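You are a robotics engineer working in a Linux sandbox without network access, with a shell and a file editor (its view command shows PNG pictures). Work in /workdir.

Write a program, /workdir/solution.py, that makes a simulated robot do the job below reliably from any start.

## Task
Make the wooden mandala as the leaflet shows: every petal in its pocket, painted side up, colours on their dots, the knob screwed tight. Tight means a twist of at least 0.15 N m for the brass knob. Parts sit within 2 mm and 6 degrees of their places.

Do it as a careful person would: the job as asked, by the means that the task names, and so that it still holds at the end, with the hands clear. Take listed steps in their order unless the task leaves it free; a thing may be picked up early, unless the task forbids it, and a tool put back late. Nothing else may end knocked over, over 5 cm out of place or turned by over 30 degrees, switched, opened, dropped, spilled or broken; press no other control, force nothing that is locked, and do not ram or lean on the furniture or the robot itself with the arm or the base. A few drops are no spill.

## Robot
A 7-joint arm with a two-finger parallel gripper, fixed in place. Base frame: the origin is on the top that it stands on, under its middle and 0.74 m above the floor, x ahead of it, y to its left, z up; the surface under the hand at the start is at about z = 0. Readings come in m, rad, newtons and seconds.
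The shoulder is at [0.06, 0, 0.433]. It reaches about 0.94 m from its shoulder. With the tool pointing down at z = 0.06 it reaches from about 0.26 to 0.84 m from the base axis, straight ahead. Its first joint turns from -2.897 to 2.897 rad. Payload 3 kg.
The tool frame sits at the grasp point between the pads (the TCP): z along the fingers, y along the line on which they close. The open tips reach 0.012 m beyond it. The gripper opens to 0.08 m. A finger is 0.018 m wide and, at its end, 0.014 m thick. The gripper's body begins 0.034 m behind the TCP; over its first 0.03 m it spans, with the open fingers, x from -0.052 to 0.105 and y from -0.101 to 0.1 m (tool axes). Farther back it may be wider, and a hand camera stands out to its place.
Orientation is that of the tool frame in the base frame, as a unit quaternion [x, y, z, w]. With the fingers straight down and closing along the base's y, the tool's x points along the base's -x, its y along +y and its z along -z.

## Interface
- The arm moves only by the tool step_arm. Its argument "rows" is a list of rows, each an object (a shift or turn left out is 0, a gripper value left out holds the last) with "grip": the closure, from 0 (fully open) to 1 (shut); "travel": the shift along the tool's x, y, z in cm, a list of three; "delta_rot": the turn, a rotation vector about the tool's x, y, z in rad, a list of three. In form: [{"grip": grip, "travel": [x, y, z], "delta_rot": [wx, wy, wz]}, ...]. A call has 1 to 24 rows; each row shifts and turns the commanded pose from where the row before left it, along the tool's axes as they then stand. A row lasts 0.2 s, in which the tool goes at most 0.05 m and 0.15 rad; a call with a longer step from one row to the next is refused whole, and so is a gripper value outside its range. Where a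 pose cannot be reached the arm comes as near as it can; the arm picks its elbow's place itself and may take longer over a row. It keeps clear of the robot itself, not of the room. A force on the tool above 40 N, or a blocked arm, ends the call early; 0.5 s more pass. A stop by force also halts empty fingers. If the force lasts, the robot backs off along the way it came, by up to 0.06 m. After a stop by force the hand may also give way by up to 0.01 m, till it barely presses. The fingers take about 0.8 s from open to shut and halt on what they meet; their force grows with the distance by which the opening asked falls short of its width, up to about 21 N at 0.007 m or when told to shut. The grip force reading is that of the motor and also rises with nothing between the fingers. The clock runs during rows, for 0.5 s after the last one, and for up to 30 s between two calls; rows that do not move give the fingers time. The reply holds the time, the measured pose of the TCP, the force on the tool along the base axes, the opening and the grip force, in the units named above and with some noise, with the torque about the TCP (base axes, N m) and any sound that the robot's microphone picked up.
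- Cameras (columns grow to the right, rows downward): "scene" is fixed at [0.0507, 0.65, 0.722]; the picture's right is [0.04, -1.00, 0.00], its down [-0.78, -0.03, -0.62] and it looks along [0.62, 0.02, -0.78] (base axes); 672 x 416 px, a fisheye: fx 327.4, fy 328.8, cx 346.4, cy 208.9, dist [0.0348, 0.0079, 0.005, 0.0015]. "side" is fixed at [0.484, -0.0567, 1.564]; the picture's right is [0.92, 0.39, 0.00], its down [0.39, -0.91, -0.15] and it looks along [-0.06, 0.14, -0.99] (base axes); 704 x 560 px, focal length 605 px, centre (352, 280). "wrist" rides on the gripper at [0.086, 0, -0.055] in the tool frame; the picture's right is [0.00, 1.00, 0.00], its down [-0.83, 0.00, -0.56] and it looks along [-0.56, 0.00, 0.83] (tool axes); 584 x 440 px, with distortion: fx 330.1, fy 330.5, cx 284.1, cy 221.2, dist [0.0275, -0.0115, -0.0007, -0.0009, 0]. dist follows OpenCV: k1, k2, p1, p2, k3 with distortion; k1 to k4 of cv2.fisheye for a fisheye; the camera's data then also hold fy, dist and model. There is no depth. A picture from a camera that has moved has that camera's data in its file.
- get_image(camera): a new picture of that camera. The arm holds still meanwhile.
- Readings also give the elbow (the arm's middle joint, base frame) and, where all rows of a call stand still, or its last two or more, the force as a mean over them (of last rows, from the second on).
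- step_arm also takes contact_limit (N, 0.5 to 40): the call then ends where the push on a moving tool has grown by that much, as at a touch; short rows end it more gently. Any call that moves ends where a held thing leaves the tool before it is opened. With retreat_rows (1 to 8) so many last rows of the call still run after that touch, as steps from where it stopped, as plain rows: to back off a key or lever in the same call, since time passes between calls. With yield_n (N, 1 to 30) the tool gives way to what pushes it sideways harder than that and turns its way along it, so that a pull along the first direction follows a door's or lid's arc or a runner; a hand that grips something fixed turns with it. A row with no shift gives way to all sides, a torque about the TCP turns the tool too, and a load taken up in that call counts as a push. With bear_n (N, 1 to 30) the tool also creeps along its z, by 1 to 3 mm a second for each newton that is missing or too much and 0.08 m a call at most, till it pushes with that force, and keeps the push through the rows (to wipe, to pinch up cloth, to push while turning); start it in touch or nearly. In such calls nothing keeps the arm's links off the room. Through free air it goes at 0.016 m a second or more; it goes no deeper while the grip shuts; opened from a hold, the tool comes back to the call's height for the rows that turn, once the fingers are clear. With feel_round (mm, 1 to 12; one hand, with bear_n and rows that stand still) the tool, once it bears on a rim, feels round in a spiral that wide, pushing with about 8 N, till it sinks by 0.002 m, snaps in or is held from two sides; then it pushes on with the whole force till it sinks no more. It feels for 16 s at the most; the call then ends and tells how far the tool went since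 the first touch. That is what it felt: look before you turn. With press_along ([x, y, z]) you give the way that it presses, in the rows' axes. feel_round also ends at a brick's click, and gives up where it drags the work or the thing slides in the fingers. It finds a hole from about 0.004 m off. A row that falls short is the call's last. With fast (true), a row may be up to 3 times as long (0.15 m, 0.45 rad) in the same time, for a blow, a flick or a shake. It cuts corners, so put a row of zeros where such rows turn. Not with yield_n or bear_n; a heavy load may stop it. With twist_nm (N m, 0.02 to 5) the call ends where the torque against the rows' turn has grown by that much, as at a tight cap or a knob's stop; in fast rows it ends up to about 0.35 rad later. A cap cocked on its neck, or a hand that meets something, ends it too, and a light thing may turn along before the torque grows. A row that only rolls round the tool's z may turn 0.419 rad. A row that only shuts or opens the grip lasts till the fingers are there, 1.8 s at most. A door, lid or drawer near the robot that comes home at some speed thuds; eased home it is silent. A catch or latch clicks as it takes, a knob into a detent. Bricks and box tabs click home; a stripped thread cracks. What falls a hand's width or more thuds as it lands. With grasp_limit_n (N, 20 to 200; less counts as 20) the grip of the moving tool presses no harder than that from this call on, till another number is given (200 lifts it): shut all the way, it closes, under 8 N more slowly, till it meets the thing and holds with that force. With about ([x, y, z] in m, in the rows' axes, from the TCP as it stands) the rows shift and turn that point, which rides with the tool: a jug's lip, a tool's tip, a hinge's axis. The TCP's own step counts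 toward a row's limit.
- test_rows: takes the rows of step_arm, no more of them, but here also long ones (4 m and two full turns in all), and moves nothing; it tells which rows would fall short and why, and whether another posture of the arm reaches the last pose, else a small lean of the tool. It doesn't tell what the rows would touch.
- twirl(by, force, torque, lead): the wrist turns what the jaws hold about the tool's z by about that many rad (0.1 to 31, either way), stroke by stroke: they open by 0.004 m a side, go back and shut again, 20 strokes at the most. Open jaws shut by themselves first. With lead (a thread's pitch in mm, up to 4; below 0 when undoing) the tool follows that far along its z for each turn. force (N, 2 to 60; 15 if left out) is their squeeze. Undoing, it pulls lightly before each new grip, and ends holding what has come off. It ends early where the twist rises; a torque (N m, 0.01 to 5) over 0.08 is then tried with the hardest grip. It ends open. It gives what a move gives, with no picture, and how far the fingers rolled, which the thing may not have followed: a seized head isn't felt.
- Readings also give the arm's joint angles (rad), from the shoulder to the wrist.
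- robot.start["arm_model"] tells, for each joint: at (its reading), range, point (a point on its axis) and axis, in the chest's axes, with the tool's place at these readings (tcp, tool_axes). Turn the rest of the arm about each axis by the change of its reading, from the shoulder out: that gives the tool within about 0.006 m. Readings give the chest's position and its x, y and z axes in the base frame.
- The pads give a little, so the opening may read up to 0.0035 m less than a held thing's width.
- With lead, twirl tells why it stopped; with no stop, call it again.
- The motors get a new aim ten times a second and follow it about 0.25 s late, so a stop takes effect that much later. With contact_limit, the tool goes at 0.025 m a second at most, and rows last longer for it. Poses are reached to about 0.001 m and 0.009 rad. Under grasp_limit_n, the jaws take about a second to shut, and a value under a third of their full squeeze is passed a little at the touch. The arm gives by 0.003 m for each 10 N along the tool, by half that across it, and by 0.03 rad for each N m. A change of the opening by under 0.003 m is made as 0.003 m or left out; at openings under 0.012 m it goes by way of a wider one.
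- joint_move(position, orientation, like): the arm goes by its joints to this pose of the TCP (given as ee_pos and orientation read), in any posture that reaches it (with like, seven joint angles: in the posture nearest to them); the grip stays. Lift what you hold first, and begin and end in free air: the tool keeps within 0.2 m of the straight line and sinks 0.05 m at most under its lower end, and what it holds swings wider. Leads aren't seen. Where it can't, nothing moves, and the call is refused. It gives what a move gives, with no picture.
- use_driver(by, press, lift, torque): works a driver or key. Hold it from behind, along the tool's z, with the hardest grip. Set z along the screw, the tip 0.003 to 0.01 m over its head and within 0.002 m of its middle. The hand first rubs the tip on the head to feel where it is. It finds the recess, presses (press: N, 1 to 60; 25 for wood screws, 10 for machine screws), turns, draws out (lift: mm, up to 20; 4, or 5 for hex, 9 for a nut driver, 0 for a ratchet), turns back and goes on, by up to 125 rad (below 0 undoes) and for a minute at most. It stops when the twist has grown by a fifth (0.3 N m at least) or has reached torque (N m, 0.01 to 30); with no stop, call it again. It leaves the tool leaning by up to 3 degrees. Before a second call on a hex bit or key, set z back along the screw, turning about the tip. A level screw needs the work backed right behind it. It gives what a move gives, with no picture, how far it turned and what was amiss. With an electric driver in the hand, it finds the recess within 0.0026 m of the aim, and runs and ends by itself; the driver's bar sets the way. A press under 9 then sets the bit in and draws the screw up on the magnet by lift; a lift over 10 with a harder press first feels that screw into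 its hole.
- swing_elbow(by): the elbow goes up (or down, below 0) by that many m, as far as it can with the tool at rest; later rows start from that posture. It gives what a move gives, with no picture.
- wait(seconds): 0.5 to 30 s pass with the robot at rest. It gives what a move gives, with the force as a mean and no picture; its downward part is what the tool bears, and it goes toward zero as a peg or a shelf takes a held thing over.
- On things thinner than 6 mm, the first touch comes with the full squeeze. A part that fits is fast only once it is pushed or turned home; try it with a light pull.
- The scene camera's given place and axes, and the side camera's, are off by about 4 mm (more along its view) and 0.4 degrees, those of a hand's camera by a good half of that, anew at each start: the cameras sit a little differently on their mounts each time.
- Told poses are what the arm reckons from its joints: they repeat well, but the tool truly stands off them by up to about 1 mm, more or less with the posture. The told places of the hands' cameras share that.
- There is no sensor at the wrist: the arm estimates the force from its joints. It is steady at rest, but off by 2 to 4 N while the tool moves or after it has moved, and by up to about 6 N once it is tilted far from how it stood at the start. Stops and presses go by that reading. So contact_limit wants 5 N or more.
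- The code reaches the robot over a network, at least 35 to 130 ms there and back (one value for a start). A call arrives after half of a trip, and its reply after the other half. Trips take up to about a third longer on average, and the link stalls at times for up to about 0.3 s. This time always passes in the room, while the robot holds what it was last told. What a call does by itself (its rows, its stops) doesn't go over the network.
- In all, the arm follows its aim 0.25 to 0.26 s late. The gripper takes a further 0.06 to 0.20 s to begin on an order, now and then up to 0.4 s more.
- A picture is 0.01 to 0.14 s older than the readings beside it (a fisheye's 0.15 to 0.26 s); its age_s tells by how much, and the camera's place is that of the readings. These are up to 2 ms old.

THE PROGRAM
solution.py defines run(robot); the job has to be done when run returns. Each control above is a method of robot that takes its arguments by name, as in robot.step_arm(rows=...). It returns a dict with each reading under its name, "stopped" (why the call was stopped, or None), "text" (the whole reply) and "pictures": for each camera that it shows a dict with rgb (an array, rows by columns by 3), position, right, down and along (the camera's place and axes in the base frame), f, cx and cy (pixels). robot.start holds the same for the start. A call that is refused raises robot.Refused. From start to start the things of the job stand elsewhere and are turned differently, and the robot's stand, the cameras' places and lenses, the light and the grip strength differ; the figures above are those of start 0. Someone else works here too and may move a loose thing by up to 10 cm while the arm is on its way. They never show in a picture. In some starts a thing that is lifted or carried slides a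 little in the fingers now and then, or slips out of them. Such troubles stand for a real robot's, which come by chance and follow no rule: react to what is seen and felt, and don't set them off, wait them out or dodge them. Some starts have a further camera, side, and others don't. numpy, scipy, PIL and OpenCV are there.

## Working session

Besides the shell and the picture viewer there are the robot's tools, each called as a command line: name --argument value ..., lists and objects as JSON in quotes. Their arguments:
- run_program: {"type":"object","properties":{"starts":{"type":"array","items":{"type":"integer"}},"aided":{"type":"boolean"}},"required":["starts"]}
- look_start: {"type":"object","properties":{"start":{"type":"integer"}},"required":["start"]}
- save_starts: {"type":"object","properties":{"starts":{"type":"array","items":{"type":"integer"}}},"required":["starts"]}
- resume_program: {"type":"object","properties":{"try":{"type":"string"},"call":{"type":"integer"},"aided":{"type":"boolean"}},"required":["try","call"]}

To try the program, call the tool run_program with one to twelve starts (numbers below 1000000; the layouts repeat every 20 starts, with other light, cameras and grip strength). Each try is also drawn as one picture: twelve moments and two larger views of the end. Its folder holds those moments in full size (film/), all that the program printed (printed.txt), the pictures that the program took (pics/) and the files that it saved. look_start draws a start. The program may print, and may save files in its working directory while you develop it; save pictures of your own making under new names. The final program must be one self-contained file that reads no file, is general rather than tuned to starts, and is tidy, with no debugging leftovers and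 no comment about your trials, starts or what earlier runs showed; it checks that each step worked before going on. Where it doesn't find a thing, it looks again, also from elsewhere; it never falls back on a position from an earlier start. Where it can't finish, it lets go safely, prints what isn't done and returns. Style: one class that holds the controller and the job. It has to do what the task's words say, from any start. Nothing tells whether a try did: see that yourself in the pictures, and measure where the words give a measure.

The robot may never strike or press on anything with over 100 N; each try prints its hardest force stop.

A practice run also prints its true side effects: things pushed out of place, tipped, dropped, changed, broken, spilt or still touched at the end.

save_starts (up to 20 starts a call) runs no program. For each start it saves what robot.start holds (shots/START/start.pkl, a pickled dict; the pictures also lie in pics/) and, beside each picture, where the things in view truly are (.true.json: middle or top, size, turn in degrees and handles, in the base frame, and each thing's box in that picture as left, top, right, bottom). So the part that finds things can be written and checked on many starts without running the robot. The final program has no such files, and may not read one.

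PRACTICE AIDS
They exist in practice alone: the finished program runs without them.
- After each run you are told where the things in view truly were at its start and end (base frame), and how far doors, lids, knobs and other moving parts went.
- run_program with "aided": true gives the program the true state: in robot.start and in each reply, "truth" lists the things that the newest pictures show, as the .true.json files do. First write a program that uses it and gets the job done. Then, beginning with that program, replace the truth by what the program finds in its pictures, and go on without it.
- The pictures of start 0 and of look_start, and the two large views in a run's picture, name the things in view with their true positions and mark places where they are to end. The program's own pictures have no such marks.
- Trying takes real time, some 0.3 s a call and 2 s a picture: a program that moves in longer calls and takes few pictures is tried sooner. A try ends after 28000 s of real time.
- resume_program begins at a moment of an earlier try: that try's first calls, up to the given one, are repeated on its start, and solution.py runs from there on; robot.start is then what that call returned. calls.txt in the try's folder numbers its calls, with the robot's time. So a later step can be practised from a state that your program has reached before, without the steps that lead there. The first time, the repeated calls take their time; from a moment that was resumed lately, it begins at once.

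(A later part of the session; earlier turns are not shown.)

View /workdir/v/a.png

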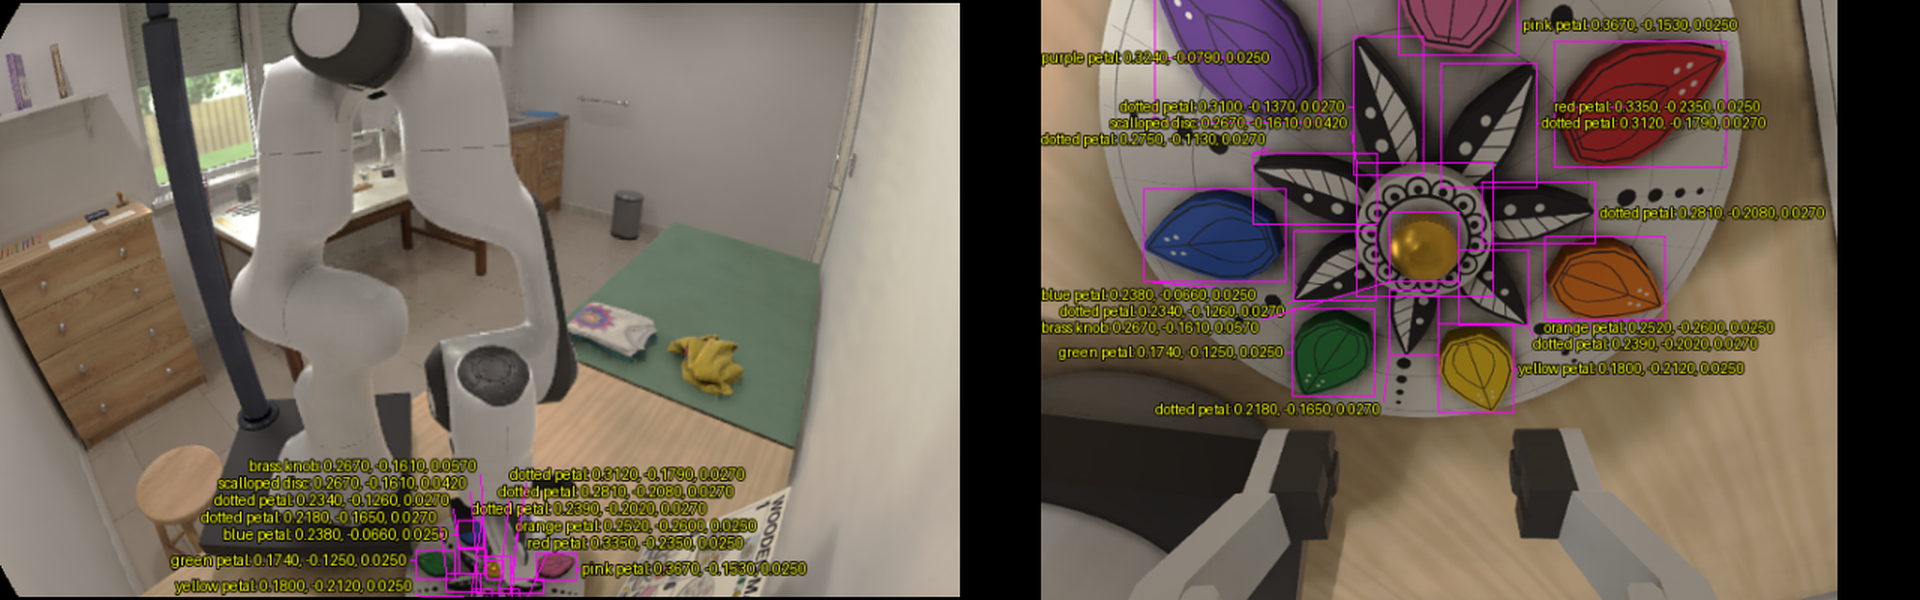

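```bash
cd /workdir && wc -l src/* && cat src/a_head.py src/b_things.py
```

```text
   84 src/a_head.py
  122 src/b_things.py
  261 src/c_vision.py
  212 src/d_arm.py
  709 src/e_job.py
   81 src/z_debug.py
 1469 total
"""Builds the wooden mandala with a 7-joint arm, guided by the camera on its wrist.

Lengths are in metres and angles in radians, except for outlines, which are listed in
millimetres. A pose is a 4 x 4 matrix in the base frame. A part's frame lies in the middle
of its foot, with z up and x toward its tip.
"""
import heapq
from dataclasses import dataclass, field
from types import SimpleNamespace

import cv2
import numpy as np
from scipy.ndimage import gaussian_filter1d, maximum_filter
from scipy.optimize import linear_sum_assignment
from scipy.spatial import ConvexHull
from scipy.spatial.transform import Rotation

UP = np.array([0.0, 0.0, 1.0])


# ---------------------------------------------------------------- poses

def turn(axis, angle):
    """Rotation matrices about a coordinate axis (0, 1, 2) for one angle or an array of them."""
    angle = np.asarray(angle, float)
    i, j = (axis + 1) % 3, (axis + 2) % 3
    matrix = np.zeros(angle.shape + (3, 3))
    matrix[..., axis, axis] = 1
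    matrix[..., i, i] = matrix[..., j, j] = np.cos(angle)
    matrix[..., j, i] = np.sin(angle)
    matrix[..., i, j] = -np.sin(angle)
    return matrix


def pose_of(position=(0, 0, 0), rotation=np.eye(3)):
    pose = np.eye(4)
    pose[:3, :3], pose[:3, 3] = rotation, position
    return pose


def flat(x, y, z, yaw=0.0):
    return pose_of((x, y, z), turn(2, yaw))


def nudge(pose, step):
    """The pose shifted by step[:3] and turned by step[3:], both in its own axes."""
    return pose @ pose_of(step[:3], cv2.Rodrigues(np.array(step[3:], float))[0])


def offset(pose, other):
    """The step that nudges a pose onto another."""
    between = np.linalg.inv(pose) @ other
    return np.r_[between[:3, 3], Rotation.from_matrix(between[:3, :3]).as_rotvec()]


def shifted(pose, shift):
    return pose_of(pose[:3, 3] + shift, pose[:3, :3])


def carry(pose, points):
    return points @ pose[:3, :3].T + pose[:3, 3]


def yaw_of(pose):
    return np.arctan2(pose[1, 0], pose[0, 0])


def lean_of(pose):
    return np.arccos(np.clip(pose[2, 2], -1, 1))


def apart(pose, other):
    """Level distance between two poses."""
    return np.linalg.norm(pose[:2, 3] - other[:2, 3])


def wrap(angle):
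    return (angle + np.pi) % (2 * np.pi) - np.pi


def pointing_down(yaw, tilt=0.0):
    """Tool axes with the camera behind the fingers as seen along yaw, and raised by tilt."""
    return turn(2, yaw) @ turn(1, tilt) @ np.diag([-1.0, 1.0, -1.0])


# ---------------------------------------------------------------- the things of the job

def leaf(*half):
    """A counter-clockwise outline from its half on the +y side, listed from foot to tip."""
    half = np.array(half, float) / 1000
    return np.vstack([half * [1, -1], half[half[:, 1] > 0][::-1]])


def circle(x, y, diameter, corners=16):
    angles = np.arange(corners) * 2 * np.pi / corners
    return (np.c_[np.cos(angles), np.sin(angles)] * diameter / 2 / np.cos(np.pi / corners) + [x, y]) / 1000


def line(*points):
    return np.array(points, float) / 1000


def closed(outline):
    return np.vstack([outline, outline[:1]])


def around(outline, count):
    """Copies of an outline, turned evenly round the origin."""
    return [outline @ turn(2, 2 * np.pi * k / count)[:2, :2].T for k in range(count)]


def at_height(outline, z):
    return np.c_[outline, np.full(len(outline), z)]


def prism(outline, low, high):
    return np.vstack([at_height(outline, low), at_height(outline, high)])


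def drawing(z, shade, marks, spacing, frame=np.eye(4)):
    """A flat print at height z. Each mark is (outline, shade): a patch of that shade, or a thin
    dark line where the shade is None. It comes with points along all edges, their normals
    (toward the brighter side) and whether they lie on a line."""
    points, normals, on_line = [], [], []
    for outline, inside in marks:
        path = outline if inside is None else closed(outline)
        for a, b in zip(path[:-1], path[1:]):
            length = np.linalg.norm(b - a)
            count = max(1, round(length / spacing))
            outward = np.array([b[1] - a[1], a[0] - b[0], 0]) / length
            for k in range(count):
                points.append(np.r_[a + (b - a) * (k + 0.5) / count, z])
                normals.append(outward if inside is None or inside < 0.8 else -outward)
                on_line.append(inside is None)
    normals = np.array(normals) @ frame[:3, :3].T
    return SimpleNamespace(z=z, shade=shade, marks=marks, points=carry(frame, np.array(points)), normals=normals,
                           tangents=np.cross(normals, frame[:3, 2]), on_line=np.array(on_line))


POCKETS = 7
BOARD_RADIUS, BOARD_TOP, POCKET_FLOOR, HUB_TOP, STUD_TOP = 0.14, 0.023, 0.017, 0.036, 0.0565
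OUTER_SEAT, INNER_SEAT, COLOUR_DOT = 0.1003, 0.0488, 0.0965
OUTER_POCKET = leaf((69.5, 9), (78.5, 17), (89.5, 21.5), (101.8, 20.6), (114.1, 14.7), (124.1, 7.8), (131.4, 1.7))
INNER_POCKET = leaf((21.5, 5.2), (29.4, 9.7), (39.2, 12.3), (50.2, 11.8), (61.1, 8.5), (69.8, 4.6), (76.4, 1.1))
BOARD = drawing(BOARD_TOP, 0.55, (
    [(circle(0, 0, 279.8, 160), 1.0)]
    + [(pocket, 0.5) for pocket in around(OUTER_POCKET @ turn(2, np.pi / POCKETS)[:2, :2].T, POCKETS)]
    + [(pocket, 0.5) for pocket in around(INNER_POCKET, POCKETS)]
    + [(dot, 0.2) for x, size in ((94, 8.1), (107, 6.2), (118, 4.4), (127, 2.8))
       for dot in around(circle(x, 0, size, 8), POCKETS)]), 0.005)
HUB = prism(circle(0, 0, 26), BOARD_TOP, HUB_TOP)
STUD = prism(circle(0, 0, 8), HUB_TOP, STUD_TOP)

PETAL_OUTLINE = leaf((-30.2, 8.7), (-21.8, 16.1), (-11, 20.6), (1, 19.8), (13.2, 14), (23, 7.2), (30.2, 1.1))
PETAL_PRINT = drawing(0.016, 0.5, (
    [(closed(leaf((-28.46, 7.88), (-20.86, 14.56), (-10.63, 18.78), (0.49, 18.01), (12.34, 12.38), (21.47, 6.16),
                  (27.95, 0.71))), None),
     (closed(leaf((-26.48, 4.72), (-21.52, 8.82), (-15.1, 11.38), (-7.98, 10.82), (-1, 7.71), (4.5, 4.17),
                  (8.91, 0.92))), None),
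     (line((-25, 0), (26, 0)), None)]
    + [(circle(x, side * y, 2.25, 6), 1.0) for x, y in ((13.47, 4.22), (18.03, 3.56)) for side in (1, -1)]), 0.002)

DOTTED_OUTLINE = leaf((-26.6, 4.8), (-19.1, 8.9), (-9.7, 11.5), (1, 11), (11.5, 7.8), (20, 4.1), (26.6, 0.7))
DOTTED_PRINT = drawing(0.019, 0.2, (
    [(line((-24.85, 0), (-24.85, -3.75), (-18.46, -7.42), (-9.36, -9.84), (0.95, -9.39), (11.36, -6.14),
           (19.44, -2.57), (24.5, -0.5), (24.5, 0)), 1.0),
     (circle(-9.79, 4.71, 5.35, 10), 1.0), (circle(3.09, 4.36, 4.15, 10), 1.0)]
    + [(line((x, -1), end), None) for x, end in ((-20.09, (-16.3, -6.1)), (-12.72, (-7.78, -8.8)), (-5.26, (-0.41, -8.4)),
                                                 (2.34, (6.8, -6.2)), (10.2, (13.68, -3.4)))]), 0.0015)

DISC_OUTLINE = circle(0, 0, 58, 24)
DISC_PRINT = drawing(0.012, 1.0, (
    [(closed(circle(0, 0, 39.15, 42)), None), (circle(0, 0, 9.2), 0.5)]
    + [(dot, 0.2) for dot in around(circle(22.35, 0, 3.25, 6), 14)]
    + [(arc, None) for arc in around(np.roll(circle(22.35, 0, 9.5, 12), 3, axis=0)[:7], 14)]), 0.003)

KNOB_OUTLINE = circle(0, 0, 28, 24)
KNOB_BODY = np.vstack([at_height(circle(0, 0, diameter, 24), z) for diameter, z in
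                       ((24, 0), (27.6, 0.001), (27.6, 0.0103), (20, 0.014), (8, 0.017))])


def kind(outline, height, art, repeats, holds, sink, body=None):
    """What there is to know of a kind of part. Its print looks alike so many times in a turn (repeats).
    A hold is (heading in degrees, x in mm); sink is how far its foot has to stand out below the fingers."""
    return SimpleNamespace(outline=outline, height=height, art=art, repeats=repeats, holds=holds, sink=sink,
                           body=prism(outline, 0, height) if body is None else body)


PETAL = kind(PETAL_OUTLINE, 0.016, PETAL_PRINT, 1, [(0, -7), (24, -5), (-24, -5)], 0.0072)
DOTTED = kind(DOTTED_OUTLINE, 0.019, DOTTED_PRINT, 1, [(0, 1.5), (0, 4.5), (0, -2)], 0.0076)
DISC = kind(DISC_OUTLINE, 0.012, DISC_PRINT, 14, [(k * 180 / 7, 0) for k in range(7)], 0.0025)
KNOB = kind(KNOB_OUTLINE, 0.017, None, 8, [(k * 22.5, 0) for k in range(8)], 0.0018, KNOB_BODY)

# The hue of each paint as an angle in degrees, as hue_of() gives it.
HUES = {'green': 201, 'yellow': 275, 'orange': 305, 'red': 15, 'pink': 45, 'purple': 77, 'blue': 127}
KINDS = {**dict.fromkeys(HUES, PETAL), 'dotted': DOTTED, 'disc': DISC, 'knob': KNOB}
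LEAFLET_STEPS = (('green', 'yellow', 'orange', 'red'), ('pink', 'purple', 'blue'), ('dotted',) * POCKETS,
                 ('disc',), ('knob',))

# The leaflet's stand and the table, in a frame whose x points from the board to the leaflet.
SHEET_FOOT = drawing(0.003, 0.65, [(line((166, -211.5), (230, -211.5), (230, 211.5), (166, 211.5)), 1.0)], 0.01)
SHEET_FOOT_RIM = line((146, -240), (186, -240), (186, 240), (146, 240))
SHEET_EDGES = drawing(0.0, 0.65, [(line((0, -211.5), (299, -211.5), (299, 211.5), (0, 211.5)), 1.0)], 0.01,
                      pose_of((0.166, 0, 0.003), turn(1, -np.pi / 3)))
SHEET = np.array([(x, y, z) for y in (-0.214, 0.214) for x, z in ((0.162, 0), (0.316, 0.268), (0.365, 0.268), (0.365, 0))])
TABLE_BACK, TABLE_FRONT, TABLE_SIDE = 0.385, -0.4, 0.59
```

```bash
cd /workdir && cat src/c_vision.py
```

```text
# ---------------------------------------------------------------- pictures

def make_view(picture, mount):
    """A wrist picture with its camera, whose told pose is corrected by the step mount."""
    u, _, vt = np.linalg.svd(np.array([picture['right'], picture['down'], picture['along']], float).T)
    told = pose_of(picture['position'], u @ vt)
    rgb = np.asarray(picture['rgb'], np.float32)
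    hidden = np.ones(rgb.shape[:2], np.uint8)
    hidden[3:-3, 3:-3] = 0
    return SimpleNamespace(rgb=rgb, told=told, camera=nudge(told, mount), hidden=hidden,
                           focal=np.array([picture['f'], picture.get('fy', picture['f'])]),
                           centre=np.array([picture['cx'], picture['cy']]),
                           dist=np.r_[picture.get('dist', []), np.zeros(5)][:5])


def project(view, points, camera=None):
    camera = view.camera if camera is None else camera
    local = (points - camera[:3, 3]) @ camera[:3, :3]
    depth = np.maximum(local[..., 2], 1e-3)
    x, y = local[..., 0] / depth, local[..., 1] / depth
    k1, k2, p1, p2, k3 = view.dist
    r2 = np.minimum(x * x + y * y, 2.0)
    radial = 1 + r2 * (k1 + r2 * (k2 + r2 * k3))
    twist = 2 * np.clip(x * y, -1, 1)
    u = x * radial + p1 * twist + p2 * (r2 + 2 * np.minimum(x * x, 2))
    v = y * radial + p2 * twist + p1 * (r2 + 2 * np.minimum(y * y, 2))
    return np.stack([u, v], -1) * view.focal + view.centre


def sample(image, pixels, mode=cv2.INTER_LINEAR):
    pixels = np.clip(pixels, -9, 9999).astype(np.float32)
    if pixels.ndim == 2:
        return sample(image, pixels[None], mode)[0]
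    return cv2.remap(image, pixels, None, mode, borderMode=cv2.BORDER_REPLICATE)


def covered(view, solids, margin=3):
    """The view with the pixels that these convex solids cover marked as hidden."""
    hidden = view.hidden.copy()
    for corners in solids:
        ahead = (corners - view.camera[:3, 3]) @ view.camera[:3, 2] > 0.005
        if ahead.sum() > 2:
            hull = cv2.convexHull(np.clip(project(view, corners[ahead]), -9000, 9000).round().astype(np.int32))
            cv2.fillConvexPoly(hidden, hull, 1)
            cv2.polylines(hidden, [hull], True, 1, 2 * margin + 1)
    return SimpleNamespace(**{**vars(view), 'hidden': hidden})


def shown(view, points):
    return sample(view.hidden, project(view, points), cv2.INTER_NEAREST) == 0


def plan_view(view, plane, half, cell):
    """The picture laid onto the x-y plane of a pose: colours, what is in sight, and the cells' places."""
    steps = np.arange(-round(half / cell), round(half / cell) + 1) * cell
    x, y = np.meshgrid(steps, steps)
    places = carry(plane, np.stack([x, y, np.zeros_like(x)], -1))
    pixels = project(view, places)
    blur = 0.4 * cell * view.focal[0] / np.linalg.norm(plane[:3, 3] - view.camera[:3, 3])
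    rgb = cv2.GaussianBlur(view.rgb, (0, 0), blur) if blur > 0.5 else view.rgb
    return sample(rgb, pixels), sample(view.hidden, pixels, cv2.INTER_NEAREST) == 0, places


def grey(rgb):
    return rgb.mean(-1) + 12


def bluish(rgb):
    """Brightness in the colours that best tell white paint from wood."""
    return 0.25 * rgb[..., 1] + 0.75 * rgb[..., 2] + 12


def blueness(rgb):
    """Blue against red: high on white, lower on wood, lowest on brass, and the same in shadow."""
    return (rgb[..., 2] + 8) / (rgb[..., 0] + 8)


def detail(image, seen, fine, coarse):
    """What is left of an image without its grain and its slow changes of light."""
    seen = seen.astype(np.float32)
    sharp, soft = (cv2.GaussianBlur(image * seen, (0, 0), s) / (cv2.GaussianBlur(seen, (0, 0), s) + 1e-4)
                   for s in (fine, coarse))
    return (sharp - soft) * seen


def painted(art, yaw, half, cell):
    """A print, turned by yaw, as the logarithm of its brightness in a plan view."""
    size, fine = 2 * round(half / cell) + 1, 4
    image = np.full((size * fine, size * fine), art.shade, np.float32)
    for outline, shade in art.marks:
        corners = (outline @ turn(2, yaw)[:2, :2].T / cell + size / 2) * fine - 0.5
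        corners = [np.round(corners * 16).astype(np.int32)]
        if shade is None:
            cv2.polylines(image, corners, False, 0.15, max(1, round(0.0006 / cell * fine)), shift=4)
        else:
            cv2.fillPoly(image, corners, shade, shift=4)
    return np.log(cv2.resize(image, (size, size), interpolation=cv2.INTER_AREA))


def search(view, channel, art, rim, near, reach, cell, yaws, coarse=4):
    """The best match of a print, within the outline rim, in the plane of the pose near: (score, pose)."""
    half = np.linalg.norm(rim, axis=1).max() + cell
    rgb, seen, places = plan_view(view, nudge(near, [0, 0, art.z, 0, 0, 0]), round(half / cell) * cell + reach, cell)
    image = detail(np.log(channel(rgb)), seen, 0.8, coarse)
    best = (-1.0, near)
    for yaw in yaws:
        template = painted(art, yaw, half, cell)
        inside = np.zeros_like(template)
        cv2.fillPoly(inside, [np.round(rim @ turn(2, yaw)[:2, :2].T / cell + len(inside) // 2).astype(np.int32)], 1)
        template = detail(template, np.ones_like(inside), 0.8, coarse) * inside
        power = cv2.matchTemplate(image * image, inside, cv2.TM_CCORR) + 1e-4 * inside.sum()
        score = cv2.matchTemplate(image, template, cv2.TM_CCORR) / np.sqrt(power * (template ** 2).sum())
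        _, top, _, (column, row) = cv2.minMaxLoc(score)
        if top > best[0]:
            x, y = (np.array([column, row]) - len(score) // 2) * cell
            best = (top, near @ flat(x, y, 0, yaw))
    return best


def find_edges(view, image, art, pose, reach):
    """Looks across each edge of a print for its image, up to reach pixels away.

    Gives the print's points that were found, their pixels and normals in the picture, and how
    many points were in sight."""
    points = carry(pose, art.points)
    pixels = project(view, points)
    normals = art.normals @ pose[:3, :3].T
    along = project(view, points + 1e-4 * art.tangents @ pose[:3, :3].T) - pixels
    along /= np.linalg.norm(along, axis=1, keepdims=True) + 1e-12
    across = along[:, ::-1] * [1, -1]
    across *= np.sign(((project(view, points + 1e-4 * normals) - pixels) * across).sum(1))[:, None]
    steps = np.arange(-reach - 3, reach + 3.1, 0.5)
    rungs = pixels[:, None] + steps[:, None] * across[:, None]
    profile = sum(sample(image, rungs + side * along[:, None], cv2.INTER_CUBIC) for side in (-0.8, 0, 0.8))
    profile /= profile.mean(1, keepdims=True)
    response = np.where(art.on_line[:, None], 9 * gaussian_filter1d(profile, 2.0, order=2, mode='nearest', truncate=6),
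                        4 * gaussian_filter1d(profile, 1.5, order=1, mode='nearest'))[:, 5:-5]
    steps = steps[5:-5]
    index = (response * np.exp(-0.5 * (steps / reach) ** 2))[:, 1:-1].argmax(1) + 1
    rows = np.arange(len(index))
    for _ in range(2):
        index = np.clip(index + np.stack([response[rows, index + k] for k in (-1, 0, 1)]).argmax(0) - 1, 1, len(steps) - 2)
    before, peak, after = (response[rows, index + k] for k in (-1, 0, 1))
    shift = steps[index] + 0.25 * (before - after) / np.minimum(before - 2 * peak + after, -1e-9)
    in_sight = sample(view.hidden, pixels, cv2.INTER_NEAREST) == 0
    good = in_sight & (peak > 0.04) & (peak >= before) & (peak >= after)
    return SimpleNamespace(points=art.points[good], pixels=(pixels + shift[:, None] * across)[good],
                           normals=across[good], on_line=art.on_line[good], in_sight=in_sight.sum())


def edge_errors(view, edges, pose, bloom, camera=None):
    """How many pixels the edges lie off. bloom is how far the lens spreads bright patches into dark ones."""
    return ((project(view, carry(pose, edges.points), camera) - edges.pixels) * edges.normals).sum(1) - bloom * ~edges.on_line


def solve(errors, step, spread, tolerance):
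    """Robust least squares on pixel errors, with a prior of the given spread round a zero step."""
    for _ in range(4):
        now = errors(step)
        slope = np.array([errors(step + 1e-6 * unit) - now for unit in np.eye(len(step))]).T / 1e-6
        weighted = slope.T / (1 + (now / tolerance) ** 2) / (2 * tolerance) ** 2
        step = step - np.linalg.solve(weighted @ slope + np.diag(spread ** -2), weighted @ now + step / spread ** 2)
    return step


def refine(view, image, art, guess, spread, reaches=(5, 3, 2)):
    """Fits a print to a picture, from a guess that is good to spread: (share of edges that fit, pose).

    art may be a function that gives the edges for a pose."""
    step = np.zeros(7)
    for reach in reaches:
        pose = nudge(guess, step[:6])
        edges = find_edges(view, image, art(pose) if callable(art) else art, pose, reach)
        if len(edges.points) < 12:
            return 0.0, guess
        step = solve(lambda s: edge_errors(view, edges, nudge(guess, s[:6]), s[6]), step, np.r_[spread, 0.4], reach / 6)
    pose = nudge(guess, step[:6])
    return (np.abs(edge_errors(view, edges, pose, step[6])) < 0.8).sum() / edges.in_sight, pose


def silhouette(view, corners):
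    """For refine(): the edges of a convex body's outline in a picture, with the outside the brighter."""
    def edges(pose):
        ring = corners[ConvexHull(project(view, carry(pose, corners))).vertices]
        runs = np.roll(ring, -1, axis=0) - ring
        counts = np.maximum(1, np.round(np.linalg.norm(runs, axis=1) / 0.0015)).astype(int)
        points = np.array([a + run * (k + 0.5) / n for a, run, n in zip(ring, runs, counts) for k in range(n)])
        return SimpleNamespace(points=points, normals=(points - corners.mean(0)) * 50, on_line=np.zeros(len(points), bool),
                               tangents=np.repeat(runs / np.linalg.norm(runs, axis=1)[:, None], counts, axis=0))
    return edges


def hue_of(rgb):
    """Hue in degrees and strength of colour, both as seen from the colour of wood."""
    level = np.log(rgb + 15)
    red, blue = level[..., 0] - level[..., 1] - 0.16, level[..., 2] - level[..., 1] + 0.2
    return np.degrees(np.arctan2(blue, red)), np.hypot(red, blue)


def hue_gaps(hue):
    """How far a hue lies from that of each paint, along a new last axis."""
    return np.abs((np.asarray(hue)[..., None] - list(HUES.values()) + 180) % 360 - 180)


def spot_parts(view, table):
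    """The patches on the table that look like parts, as (name, place)."""
    cell = 0.0025
    plane = nudge(table, [0, 0, 0.01, 0, 0, 0])
    rgb, seen, places = plan_view(view, plane, TABLE_SIDE, cell)
    local = carry(np.linalg.inv(table), places)
    rays = view.camera[:3, 3] - places
    seen &= ((local[..., 0] > TABLE_FRONT) & (local[..., 0] < TABLE_BACK - 0.025) & (np.abs(local[..., 1]) < TABLE_SIDE - 0.02)
             & (rays[..., 2] > 0.45 * np.linalg.norm(rays, axis=2)))
    if seen.sum() < 500:
        return []
    hue, strength = hue_of(rgb)
    painted_over = cv2.morphologyEx((seen & (strength > 0.34)).astype(np.uint8), cv2.MORPH_OPEN, np.ones((3, 3), np.uint8))
    paint = np.where(painted_over, hue_gaps(hue).argmin(-1), -1)
    light = np.where(seen, rgb.max(-1), np.median(rgb.max(-1)[seen]))
    dark = seen & (light < 0.55 * cv2.medianBlur(light.astype(np.uint8), 41))
    dark &= cv2.dilate(painted_over, np.ones((5, 5), np.uint8)) == 0
    reach = cv2.getStructuringElement(cv2.MORPH_ELLIPSE, (25, 25)).astype(np.float32)
    sight = cv2.filter2D(seen.astype(np.float32), -1, reach / reach.sum())
    score, pose = search(view, grey, DISC_PRINT, DISC_OUTLINE, table, TABLE_SIDE - 0.04, 0.002, [0, 0.22], 4)
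    spots = [('disc', pose[:3, 3])] if score > 0.5 else []
    for name, mask in [(name, paint == k) for k, name in enumerate(HUES)] + [('dotted', dark)]:
        if mask.sum() < 30:
            continue
        area = cv2.filter2D(mask.astype(np.float32), -1, reach) * (cell * 1000) ** 2
        mass = cv2.GaussianBlur(mask.astype(np.float32), (0, 0), 0.012 / cell)
        for row, column in np.argwhere((mass == maximum_filter(mass, 17)) & (area > 280) & (sight > 0.75)):
            place = places[row, column]
            if name == 'dotted':
                if mass[row, column] > 0.2 and all(np.linalg.norm(place - other) > 0.033 for _, other in spots):
                    spots.append((name, place))
            elif area[row, column] > 1200 or (name != 'yellow' and area[row, column] > 750):
                spots.append((name, place))
            elif name == 'yellow' and area[row, column] > 420:
                spots.append(('knob', place))
    return spots


def fit_part(view, name, guess, spread, reaches=(4, 3, 2)):
    """Fits a part's print, or the knob's outline, to a picture: (share of edges that fit, pose)."""
    part = KINDS[name]
    if part.art is None:
        return refine(view, blueness(view.rgb), silhouette(view, part.body), guess, spread, reaches)
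    return refine(view, grey(view.rgb), part.art, guess, spread, reaches)


def measure_part(view, name, near, reach, spread):
    """The pose of a part that lies face up within reach of the pose near, at any heading; or None."""
    part = KINDS[name]
    if part.art is None:
        share, pose = fit_part(view, name, near, np.r_[reach, reach, spread[2] / 3, 1e-3, 1e-3, 1e-3], (16, 8, 4, 2))
    else:
        yaws = np.arange(0, 2 * np.pi / part.repeats, 2 * np.pi / 56)
        share, pose = fit_part(view, name, search(view, grey, part.art, part.outline, near, reach, 0.001, yaws, 3)[1], spread)
    return pose if share > (0.6 if part is KNOB else 0.7) and shown(view, carry(pose, part.body)).mean() > 0.7 else None
```

```bash
cd /workdir && cat src/d_arm.py src/z_debug.py dev/mk.sh dev/ev.sh
```

```text
# ---------------------------------------------------------------- the arm and the room

SHOULDER = np.array([0.06, 0, 0.433])
UPPER_ARM, FOREARM, WRIST = np.array([[0.0825, 0, 0.316], [-0.0825, 0, 0.384], [-0.088, 0, 0.207]])
JOINT_LOW = np.array([-2.862, -1.728, -2.862, 0.105, -2.862, -0.576, -3.648])
JOINT_HIGH = np.array([2.862, 1.728, 2.862, 3.037, 2.862, 2.4, 2.077])
CAMERA_AT, CAMERA_TILT, WIDEST = np.array([0.086, 0, -0.055]), 0.597, 0.08


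def box(x, y, z):
    return np.array([(a, b, c) for a in x for b in y for c in z], float)


def skin(bodies, spacing):
    """Points over the surfaces of convex bodies, which are given by their corners."""
    shares = np.array([(i, j, 24 - i - j) for i in range(25) for j in range(25 - i)]) / 24
    points = np.vstack(bodies + [shares @ body[facet] for body in bodies for facet in ConvexHull(body).simplices])
    kept = np.unique(np.floor(points / spacing), axis=0, return_index=True)[1]
    return np.vstack(bodies + [points[kept]])


def solid(corners):
    """The planes that bound the convex hull of the corners."""
    return np.unique(ConvexHull(corners).equations.round(5), axis=0).astype(np.float32)


def distance(points, solids):
    """For each point, no more than its distance from the nearest solid; negative inside one."""
    cloud = points.reshape(-1, 3).T.astype(np.float32)
    nearest = np.full(cloud.shape[1], 1.0, np.float32)
    for planes in solids:
        nearest = np.minimum(nearest, (planes[:, :3] @ cloud + planes[:, 3:]).max(0))
    return nearest.reshape(points.shape[:-1])


HAND = skin([np.vstack([box((-0.021, 0.021), (-0.1, 0.1), [-0.034]), box((-0.026, 0.026), (-0.104, 0.104), [-0.05]),
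                        box((-0.033, 0.033), (-0.1, 0.1), [-0.112])]),
             box((-0.053, -0.03), (-0.019, 0.019), (-0.09, -0.044)),
             np.vstack([box([0.03], (-0.007, 0.007), (-0.098, -0.082)), box([0.08], (-0.007, 0.007), (-0.077, -0.062))]),
             np.array([(x, y, z) for y in (-0.015, 0.015)
                       for x, z in ((0.107, -0.068), (0.094, -0.046), (0.071, -0.062), (0.087, -0.084))])], 0.014)
PLATE = box((-0.2, 0.147), (-0.13, 0.22), (0.069, 0.1))
STAND = [PLATE, box((-0.21, -0.11), (0.12, 0.22), (-0.1, 1.5)), prism(circle(0, 0, 200, 12), 0, 0.07),
         np.vstack([at_height(leaf((-80, 80), (-60, 97), (75, 90), (96, 79), (121, 46), (135, 12)), 0.1),
                    box((-0.07, 0.05), (-0.078, 0.078), [0.19]), at_height(circle(60, 0, 120, 8), 0.24)]),
         np.vstack([at_height(circle(60, 0, 120, 12), 0.2), prism(circle(60, 0, 160, 12), 0.36, 0.52)])]


def fingers(gap):
    """The corners of the two fingertips and the two shanks, in the tool frame."""
    tip = box((-0.009, 0.009), (0, 0.0145), (-0.008, 0.012))
    shank = np.vstack([box((-0.01, 0.01), (0, 0.017), [-0.008]), box((-0.011, 0.011), (0.008, 0.03), [-0.04])])
    return [(corners + [0, gap / 2, 0]) * [1, side, 1] for corners in (tip, shank) for side in (1, -1)]


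FINGER = skin(fingers(0)[::2], 0.005)


def finger_points(gap):
    return np.vstack([(FINGER + [0, gap / 2, 0]) * [1, side, 1] for side in (1, -1)])


def slab(top):
    return np.array([[0, 0, 1, -top]], np.float32)


def arm_frames(joints):
    """The rotations of the seven links, the elbow, the wrist and the tool point."""
    rotations = [turn(2, joints[..., 0])]
    for k in range(1, 7):
        rotations.append(rotations[-1] @ turn(1 if k % 2 else 2, joints[..., k]))
    elbow = SHOULDER + rotations[2] @ UPPER_ARM
    wrist = elbow + rotations[3] @ FOREARM
    return rotations, elbow, wrist, wrist + rotations[5] @ WRIST


def tool_at(joints):
    rotations, _, _, tool = arm_frames(joints)
    return pose_of(tool, rotations[6])


def postures(pose, count=160):
    """The postures that reach a pose of the tool, found for a range of angles of the last joint."""
    q7 = np.linspace(JOINT_LOW[6], JOINT_HIGH[6], count)
    link6 = pose[:3, :3] @ turn(2, -q7)
    reach = pose[:3, 3] - link6 @ WRIST - SHOULDER
    cos, sin = UPPER_ARM @ FOREARM, -np.cross(UPPER_ARM, FOREARM)[1]
    bend = ((reach ** 2).sum(1) - UPPER_ARM @ UPPER_ARM - FOREARM @ FOREARM) / 2 / np.hypot(cos, sin)
    found = []
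    with np.errstate(invalid='ignore'):
        q4 = np.arctan2(sin, cos) + np.arccos(bend)
        in_link4 = turn(1, -q4) @ UPPER_ARM + FOREARM
        in_link6 = np.einsum('nji,nj->ni', link6, reach)
        swing = np.arccos(in_link4[:, 2] / np.hypot(in_link6[:, 0], in_link6[:, 2]))
        for side in (1, -1):
            q6 = wrap(np.arctan2(-in_link6[:, 0], in_link6[:, 2]) + side * swing)
            link5 = link6 @ turn(1, -q6)
            in_link5 = np.einsum('nji,nj->ni', link5, reach)
            q5 = wrap(np.arctan2(in_link4[:, 1], in_link4[:, 0]) - np.arctan2(in_link5[:, 1], in_link5[:, 0]))
            link3 = link5 @ turn(2, -q5) @ turn(1, -q4)
            q1, q3 = np.arctan2(link3[:, 1, 2], link3[:, 0, 2]), np.arctan2(link3[:, 2, 1], -link3[:, 2, 0])
            q2 = np.arccos(np.clip(link3[:, 2, 2], -1, 1))
            found += [np.c_[q1, q2, q3, q4, q5, q6, q7], np.c_[wrap(q1 + np.pi), -q2, wrap(q3 + np.pi), q4, q5, q6, q7]]
        found = np.vstack(found)
        return found[((found > JOINT_LOW + 0.05) & (found < JOINT_HIGH - 0.05)).all(1) & (np.abs(found[:, 2]) < 1.9)]


def link_room(joints, solids):
    """For each posture, the room between the links and the solids."""
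    rotations, elbow, wrist, tool = arm_frames(joints)
    balls = ([(elbow, 3, (0, y, 0), 0.063) for y in (-0.05, 0.05)]
             + [(wrist, 4, at, radius) for at, radius in (
                 ((0, 0, -0.33), 0.063), ((0, 0, -0.26), 0.063), ((0, 0.03, -0.2), 0.06), ((0, 0.08, -0.13), 0.04),
                 ((0, 0.08, -0.07), 0.04), ((0, 0.065, 0), 0.06))]
             + [(wrist, 5, at, 0.056) for at in ((0, 0, 0), (-0.045, 0, 0), (-0.088, 0, -0.02), (-0.088, 0, 0.025))]
             + [(tool, 6, (0, 0, -0.135), 0.048)] + [(tool, 6, (-0.042, y, -0.13), 0.032) for y in (-0.042, 0.042)])
    centres = np.stack([origin + rotations[link] @ np.array(at, float) for origin, link, at, _ in balls], 1)
    return (distance(centres, solids) - [ball[3] for ball in balls]).min(1)


def awkwardness(joints):
    """A cost for postures with the elbow off to a side, the arm stretched or a joint near its stop."""
    to_stop = np.minimum(joints - JOINT_LOW, JOINT_HIGH - joints)
    return (0.5 * np.abs(joints[:, 2]) + 0.15 * np.abs(joints[:, 4]) + 5 * np.maximum(0, 0.3 - to_stop).sum(1)
            + 4 * np.maximum(0, 0.9 - joints[:, 3]))


def grips(part, spare):
    """The ways to hold a part, the plainest first: (cost, the tool's pose in the part's frame, width).

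    Spare ones take it at any heading, and only serve to move it about."""
    tilts = [0.0] if part is KNOB and not spare else [0, -0.15, 0.15, 0.3, 0.45, 0.6, 0.72, 0.85] + [-0.3, -0.45] * spare
    holds = [(heading, x, 0.25 * (k > 0) * (part.repeats == 1)) for k, (heading, x) in enumerate(part.holds)]
    if spare and part.repeats == 1:
        holds += [(heading, part.outline[:, 0].mean() * 500, 0.5 + abs(np.sin(np.radians(2 * heading))))
                  for heading in range(15, 180, 15)]
    found = []
    for heading, x, cost in holds:
        across = turn(2, np.radians(heading))[:2, 1]
        reach = (part.outline - [x / 1000, 0]) @ across
        middle = [x / 1000, 0] + across * (reach.max() + reach.min()) / 2
        for tilt in tilts:
            height = (0.003 if spare else part.sink) + 0.012 * np.cos(tilt) + 0.009 * abs(np.sin(tilt))
            found += [(cost + abs(tilt) * (1.5 if tilt > 0 else 3),
                       pose_of((*middle, height), pointing_down(np.radians(heading) + flip, tilt)), np.ptp(reach))
                      for flip in (0, np.pi)]
    return sorted(found, key=lambda way: way[0])


def sweep_is_clear(start, end, shape, solids, lean=np.pi):
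    """Whether the joints can go straight from one posture to another. shape holds the points that ride
    on the tool; lean limits how far the tool's vertical may swing on the way."""
    joints = np.linspace(start, end, 4 + int(np.abs(end - start).sum() / 0.06))
    rotations, _, _, tool = arm_frames(joints)
    straight = np.linspace(tool[0], tool[-1], len(tool))
    if (np.linalg.norm(tool - straight, axis=1).max() > 0.15 or tool[:, 2].min() < straight[:, 2].min() - 0.03
            or tool[:, 2].max() > straight[:, 2].max() + 0.06 or (rotations[6][:, 2] @ rotations[6][0, 2]).min() < np.cos(lean)):
        return False
    allowed = np.minimum(0.006, 0.3 * np.minimum(*(np.linalg.norm(tool - tool[k], axis=1) for k in (0, -1))))
    links = link_room(joints, solids)
    if (links < allowed + min(0, links[0], links[-1]) - 1e-3).any():
        return False
    hand = distance(shape @ rotations[6].transpose(0, 2, 1) + tool[:, None], solids).min(1)
    return (hand > allowed + min(0, hand[0], hand[-1]) - 1e-3).all()


def route(start, goal, shape, solids, laden, rng):
    """Postures that lead clear of the solids from start to goal; or None.

    A laden hand keeps its load level and as low as it can, so that it does not fall far."""
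    lean = 0.14 if laden else np.pi
    if sweep_is_clear(start, goal, shape, solids, lean):
        return [goal]
    ends = [tool_at(start), tool_at(goal)]
    stops, tested = [start, goal], {}
    rounds = [(0.05, 0.03, 50), (0.1, 0.04, 150), (0.12, 0.12, 100)] if laden else [(0.03, 0.3, 30), (0.12, 0.4, 60)]
    for scatter, headroom, count in rounds + [(0.25, 0.4, 150)]:
        for share in np.clip(rng.uniform(-0.15, 1.15, count), 0, 1):
            between = start + share * (goal - start)
            pose = tool_at(between)
            vertical = (1 - share) * ends[0][2, :3] + share * ends[1][2, :3]
            levelling = Rotation.align_vectors([UP], [pose[:3, :3] @ vertical])[0].as_matrix()
            height = (1 - share) * ends[0][2, 3] + share * ends[1][2, 3] + rng.uniform(0, headroom)
            pose = pose_of(np.r_[pose[:2, 3] + rng.normal(0, scatter, 2), height],
                           turn(2, rng.normal(0, 4 * scatter)) @ levelling @ pose[:3, :3])
            options = postures(pose, 80) if distance(carry(pose, shape), solids).min() > 0.008 else []
            options = options[link_room(options, solids) > 0.01] if len(options) else options
            if len(options):
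                stops.append(options[np.linalg.norm(options - between, axis=1).argmin()])
        joints = np.array(stops)
        toll = 0.5 + 15 * laden * np.maximum(0, arm_frames(joints)[3][:, 2] - max(end[2, 3] for end in ends))
        cost = np.linalg.norm(joints[:, None] - joints, axis=2)
        queue, before = [(0.0, 0.0, 0, 0)], {}
        while queue:
            _, spent, here, last = heapq.heappop(queue)
            if here in before:
                continue
            if (last, here) not in tested:
                tested[last, here] = here == 0 or sweep_is_clear(joints[last], joints[here], shape, solids, lean)
            if not tested[last, here]:
                continue
            before[here] = last
            if here == 1:
                path = [1]
                while before[path[0]]:
                    path.insert(0, before[path[0]])
                return list(joints[path])
            for onward in {1, *np.argsort(cost[here])[:24]} - set(before):
                total = spent + cost[here, onward] + toll[onward]
                heapq.heappush(queue, (total + cost[onward, 1], total, onward, here))
    return None


# ---------------------------------------------------------------- DEBUG (not part of the final program)
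import pickle as _pickle, time as _time, traceback as _tb, functools as _ft
_LOG = []
_T = open('trace.txt', 'w')
_depth = [0]
np.set_printoptions(suppress=True, linewidth=200, precision=4)
def _fmt(x):
    if isinstance(x, np.ndarray) and x.shape == (4, 4): return f'<{x[0,3]*1e3:.1f} {x[1,3]*1e3:.1f} {x[2,3]*1e3:.1f} y{np.degrees(yaw_of(x)):.1f} l{np.degrees(lean_of(x)):.1f}>'
    if isinstance(x, np.ndarray): return str(np.round(x, 3)) if x.size < 9 else 'arr'
    if isinstance(x, (SimpleNamespace, Loose)):
        if hasattr(x, 'rgb'): return 'view'
        return '{' + ' '.join(f'{k}={_fmt(v)}' for k, v in vars(x).items() if k not in ('failed', 'start', 'end', 'seat')) + '}'
    if isinstance(x, (list, tuple)): return '[' + ' '.join(_fmt(v) for v in x) + ']' if len(x) < 5 else f'list{len(x)}'
    if isinstance(x, (float, np.floating)): return f'{x:.4g}'
    return str(x)
def _say(*a):
    _T.write('  ' * _depth[0] + ' '.join(str(x) for x in a) + '\n'); _T.flush()
def _wrap(name):
    f = getattr(Mandala, name)
    @_ft.wraps(f)
    def g(self, *a, **k):
        t = _time.process_time()
        if name in _BIG: _say(f'> {name}', *map(_fmt, a), f'@{self.reading["clock"]}')
        _depth[0] += 1
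        try: r = f(self, *a, **k)
        finally: _depth[0] -= 1
        extra = ''
        if name == 'track_board': extra = _fmt(self.board)
        if name == 'track_held' and self.held: extra = _fmt(self.held.pose) + ' world ' + _fmt(self.tool @ self.held.pose)
        if name == 'feel_to' and r: return r
        if name == 'choose_grip' and k.get('enough'): return r
        if name == 'pick_up' and self.held: extra = _fmt(self.held.pose)
        if name == 'close_in': extra = str(np.round(np.r_[self.tool[:3, 3] - a[0][:3, 3], offset(a[0], self.tool)[3:]] * 1e3, 2))
        if name == 'calibrate': extra = f'{self.mount*1e3} {_fmt(self.board)} {[s.name for s in self.seats[:7]]}'
        if name in ('note_parts',): extra = ' '.join(f'{i.name}{"*"*i.exact}({i.pose[0,3]*1e3:.0f},{i.pose[1,3]*1e3:.0f})' for i in self.loose)
        _say(f'{"<" if name in _BIG else "-"} {name}', *([] if name in _BIG else map(_fmt, a)), '=', _fmt(r), extra, f'cpu {_time.process_time()-t:.1f}')
        return r
    setattr(Mandala, name, g)
_BIG = [n for n in ('fit', 'locate', 'relay', 'pick_up', 'insert', 'screw_down', 'lay_aside', 'survey', 'calibrate', 'find_board', 'find_leaflet', 'put_down', 'audit', 'turn_over', 'regain_board', 'tighten', 'study') if hasattr(Mandala, n)]
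for _n in _BIG + [n for n in ('choose_grip', 'look_at', 'travel', 'track_board', 'track_held', 'sits', 'confirm', 'note_parts', 'close_in', 'feel_to') if hasattr(Mandala, n)]: _wrap(_n)
_fp = fit_part
def fit_part(view, name, guess, *a, **k):
    r = _fp(view, name, guess, *a, **k)
    _say('  fit', name, f'{r[0]:.2f}', _fmt(r[1]), np.round(offset(guess, r[1]) * 1e3, 1))
    return r
def _restore(job, run):
    st = _pickle.load(open(f'/workdir/runs/{run}/state.pkl', 'rb'))
    for k, v in st.items():
        if k not in ('aim', 'loose', 'held'): setattr(job, k, v)
    job.loose = [Loose(**i) for i in st['loose']]
class _Robot:
    def __init__(s, r): s.r = r; s.start = r.start; s.Refused = r.Refused; s.last = r.start; s.n = 0
    def __getattr__(s, name):
        def call(**k):
            if s.n > 1300: raise KeyboardInterrupt('too many calls')
            try: r = getattr(s.r, name)(**k)
            except s.r.Refused as e: _say('  REFUSED', name, str(e)[:200]); s.n += 1; raise
            s.n += 1
            if name == 'get_image':
                _LOG.append((s.n, {k: v for k, v in s.last.items() if k != 'pictures'}, r['pictures']['wrist'], r.get('truth'))); _say(f'  pic {len(_LOG)-1} call {s.n}')
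            else:
                s.last = r
                if r['stopped'] or name not in ('step_arm', 'joint_move') or 'thud' in r['text'] or 'sound' in r['text']:
                    rest = [l for l in r['text'].split('\n') if l.split(':')[0] not in ('clock', 'ee_pos', 'orientation', 'force', 'moment', 'finger_gap', 'grasp_force', 'joint angles', 'elbow', 'chest position', 'chest axes', "joints allow a turn about the tool's z of")]
                    _say(f'  call {s.n}', name, r['ee_pos'], 'F', r['force'], r['moment'], 'gap', r['finger_gap'], r['grasp_force'], str(r['stopped'])[:70], str(rest)[:330] if name != 'step_arm' or 'changed by as much' not in r['text'] else '')
                if name == 'joint_move' and np.abs(np.array(r['joint angles']) - k['like']).max() > 0.12 and not r['stopped']: _say('  posture off', np.round(np.array(r['joint angles']) - k['like'], 2), np.round(k['like'], 2))
                if name == 'step_arm' and k['rows'][0].get('grip') == 1.0: _say('  shut', r['finger_gap'], r['grasp_force'])
            return r
        return call
def run(robot):
    r = _Robot(robot); job = Mandala(r)
    import os
    try:
        if os.path.exists('/workdir/dev/EXP.py'): exec(open('/workdir/dev/EXP.py').read(), globals()); experiment(job, r)
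        else: job.run()
    except KeyboardInterrupt: _say('CAP'); print('CAP')
    except Exception: _say(_tb.format_exc()); raise
    finally:
        _pickle.dump(_LOG, open('log.pkl', 'wb')); _pickle.dump({k: [vars(i) for i in v] if k == 'loose' else v for k, v in vars(job).items() if k not in ('robot', 'reading')}, open('state.pkl', 'wb'))
#!/bin/bash
cd /workdir/src
if [ "$1" = final ]; then cat [a-y]_*.py > ../solution.py; else cat [a-z]_*.py > ../solution.py; fi
python -m py_compile ../solution.py && wc -l ../solution.py
#!/bin/bash
# events of runs
for d in "$@"; do d=$(basename $d); echo "== $d: $(cat /workdir/runs/$d/printed.txt | tail -2 | tr '\n' ' ')"; grep -n "call [0-9]* [a-z_]* \[\|= False\|= None  cpu.*locate\|> relay\|> lay_aside\|> regain\|> survey \w\|Error\|> turn_over\|> audit\|> hunt" /workdir/runs/$d/trace.txt | grep -v "feel_to.*= False\|note_parts\|twirl.* None \[" | sed 's/  */ /g; s/stopped in row/row/; s/the force on the tool changed by as much as was aske.*/TOUCH/; s/{name=\([a-z]*\)[^}]*}/\1/g; s/{[^}]*}//g; s/ F \[.*\] gap/ gap/; s/cpu.*//; s/ \[.mean force.*rolled/ rolled/; s/step_arm //; s/, .stopped.*//' | cut -c1-${W:-130} | head -${N:-40}; done
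```

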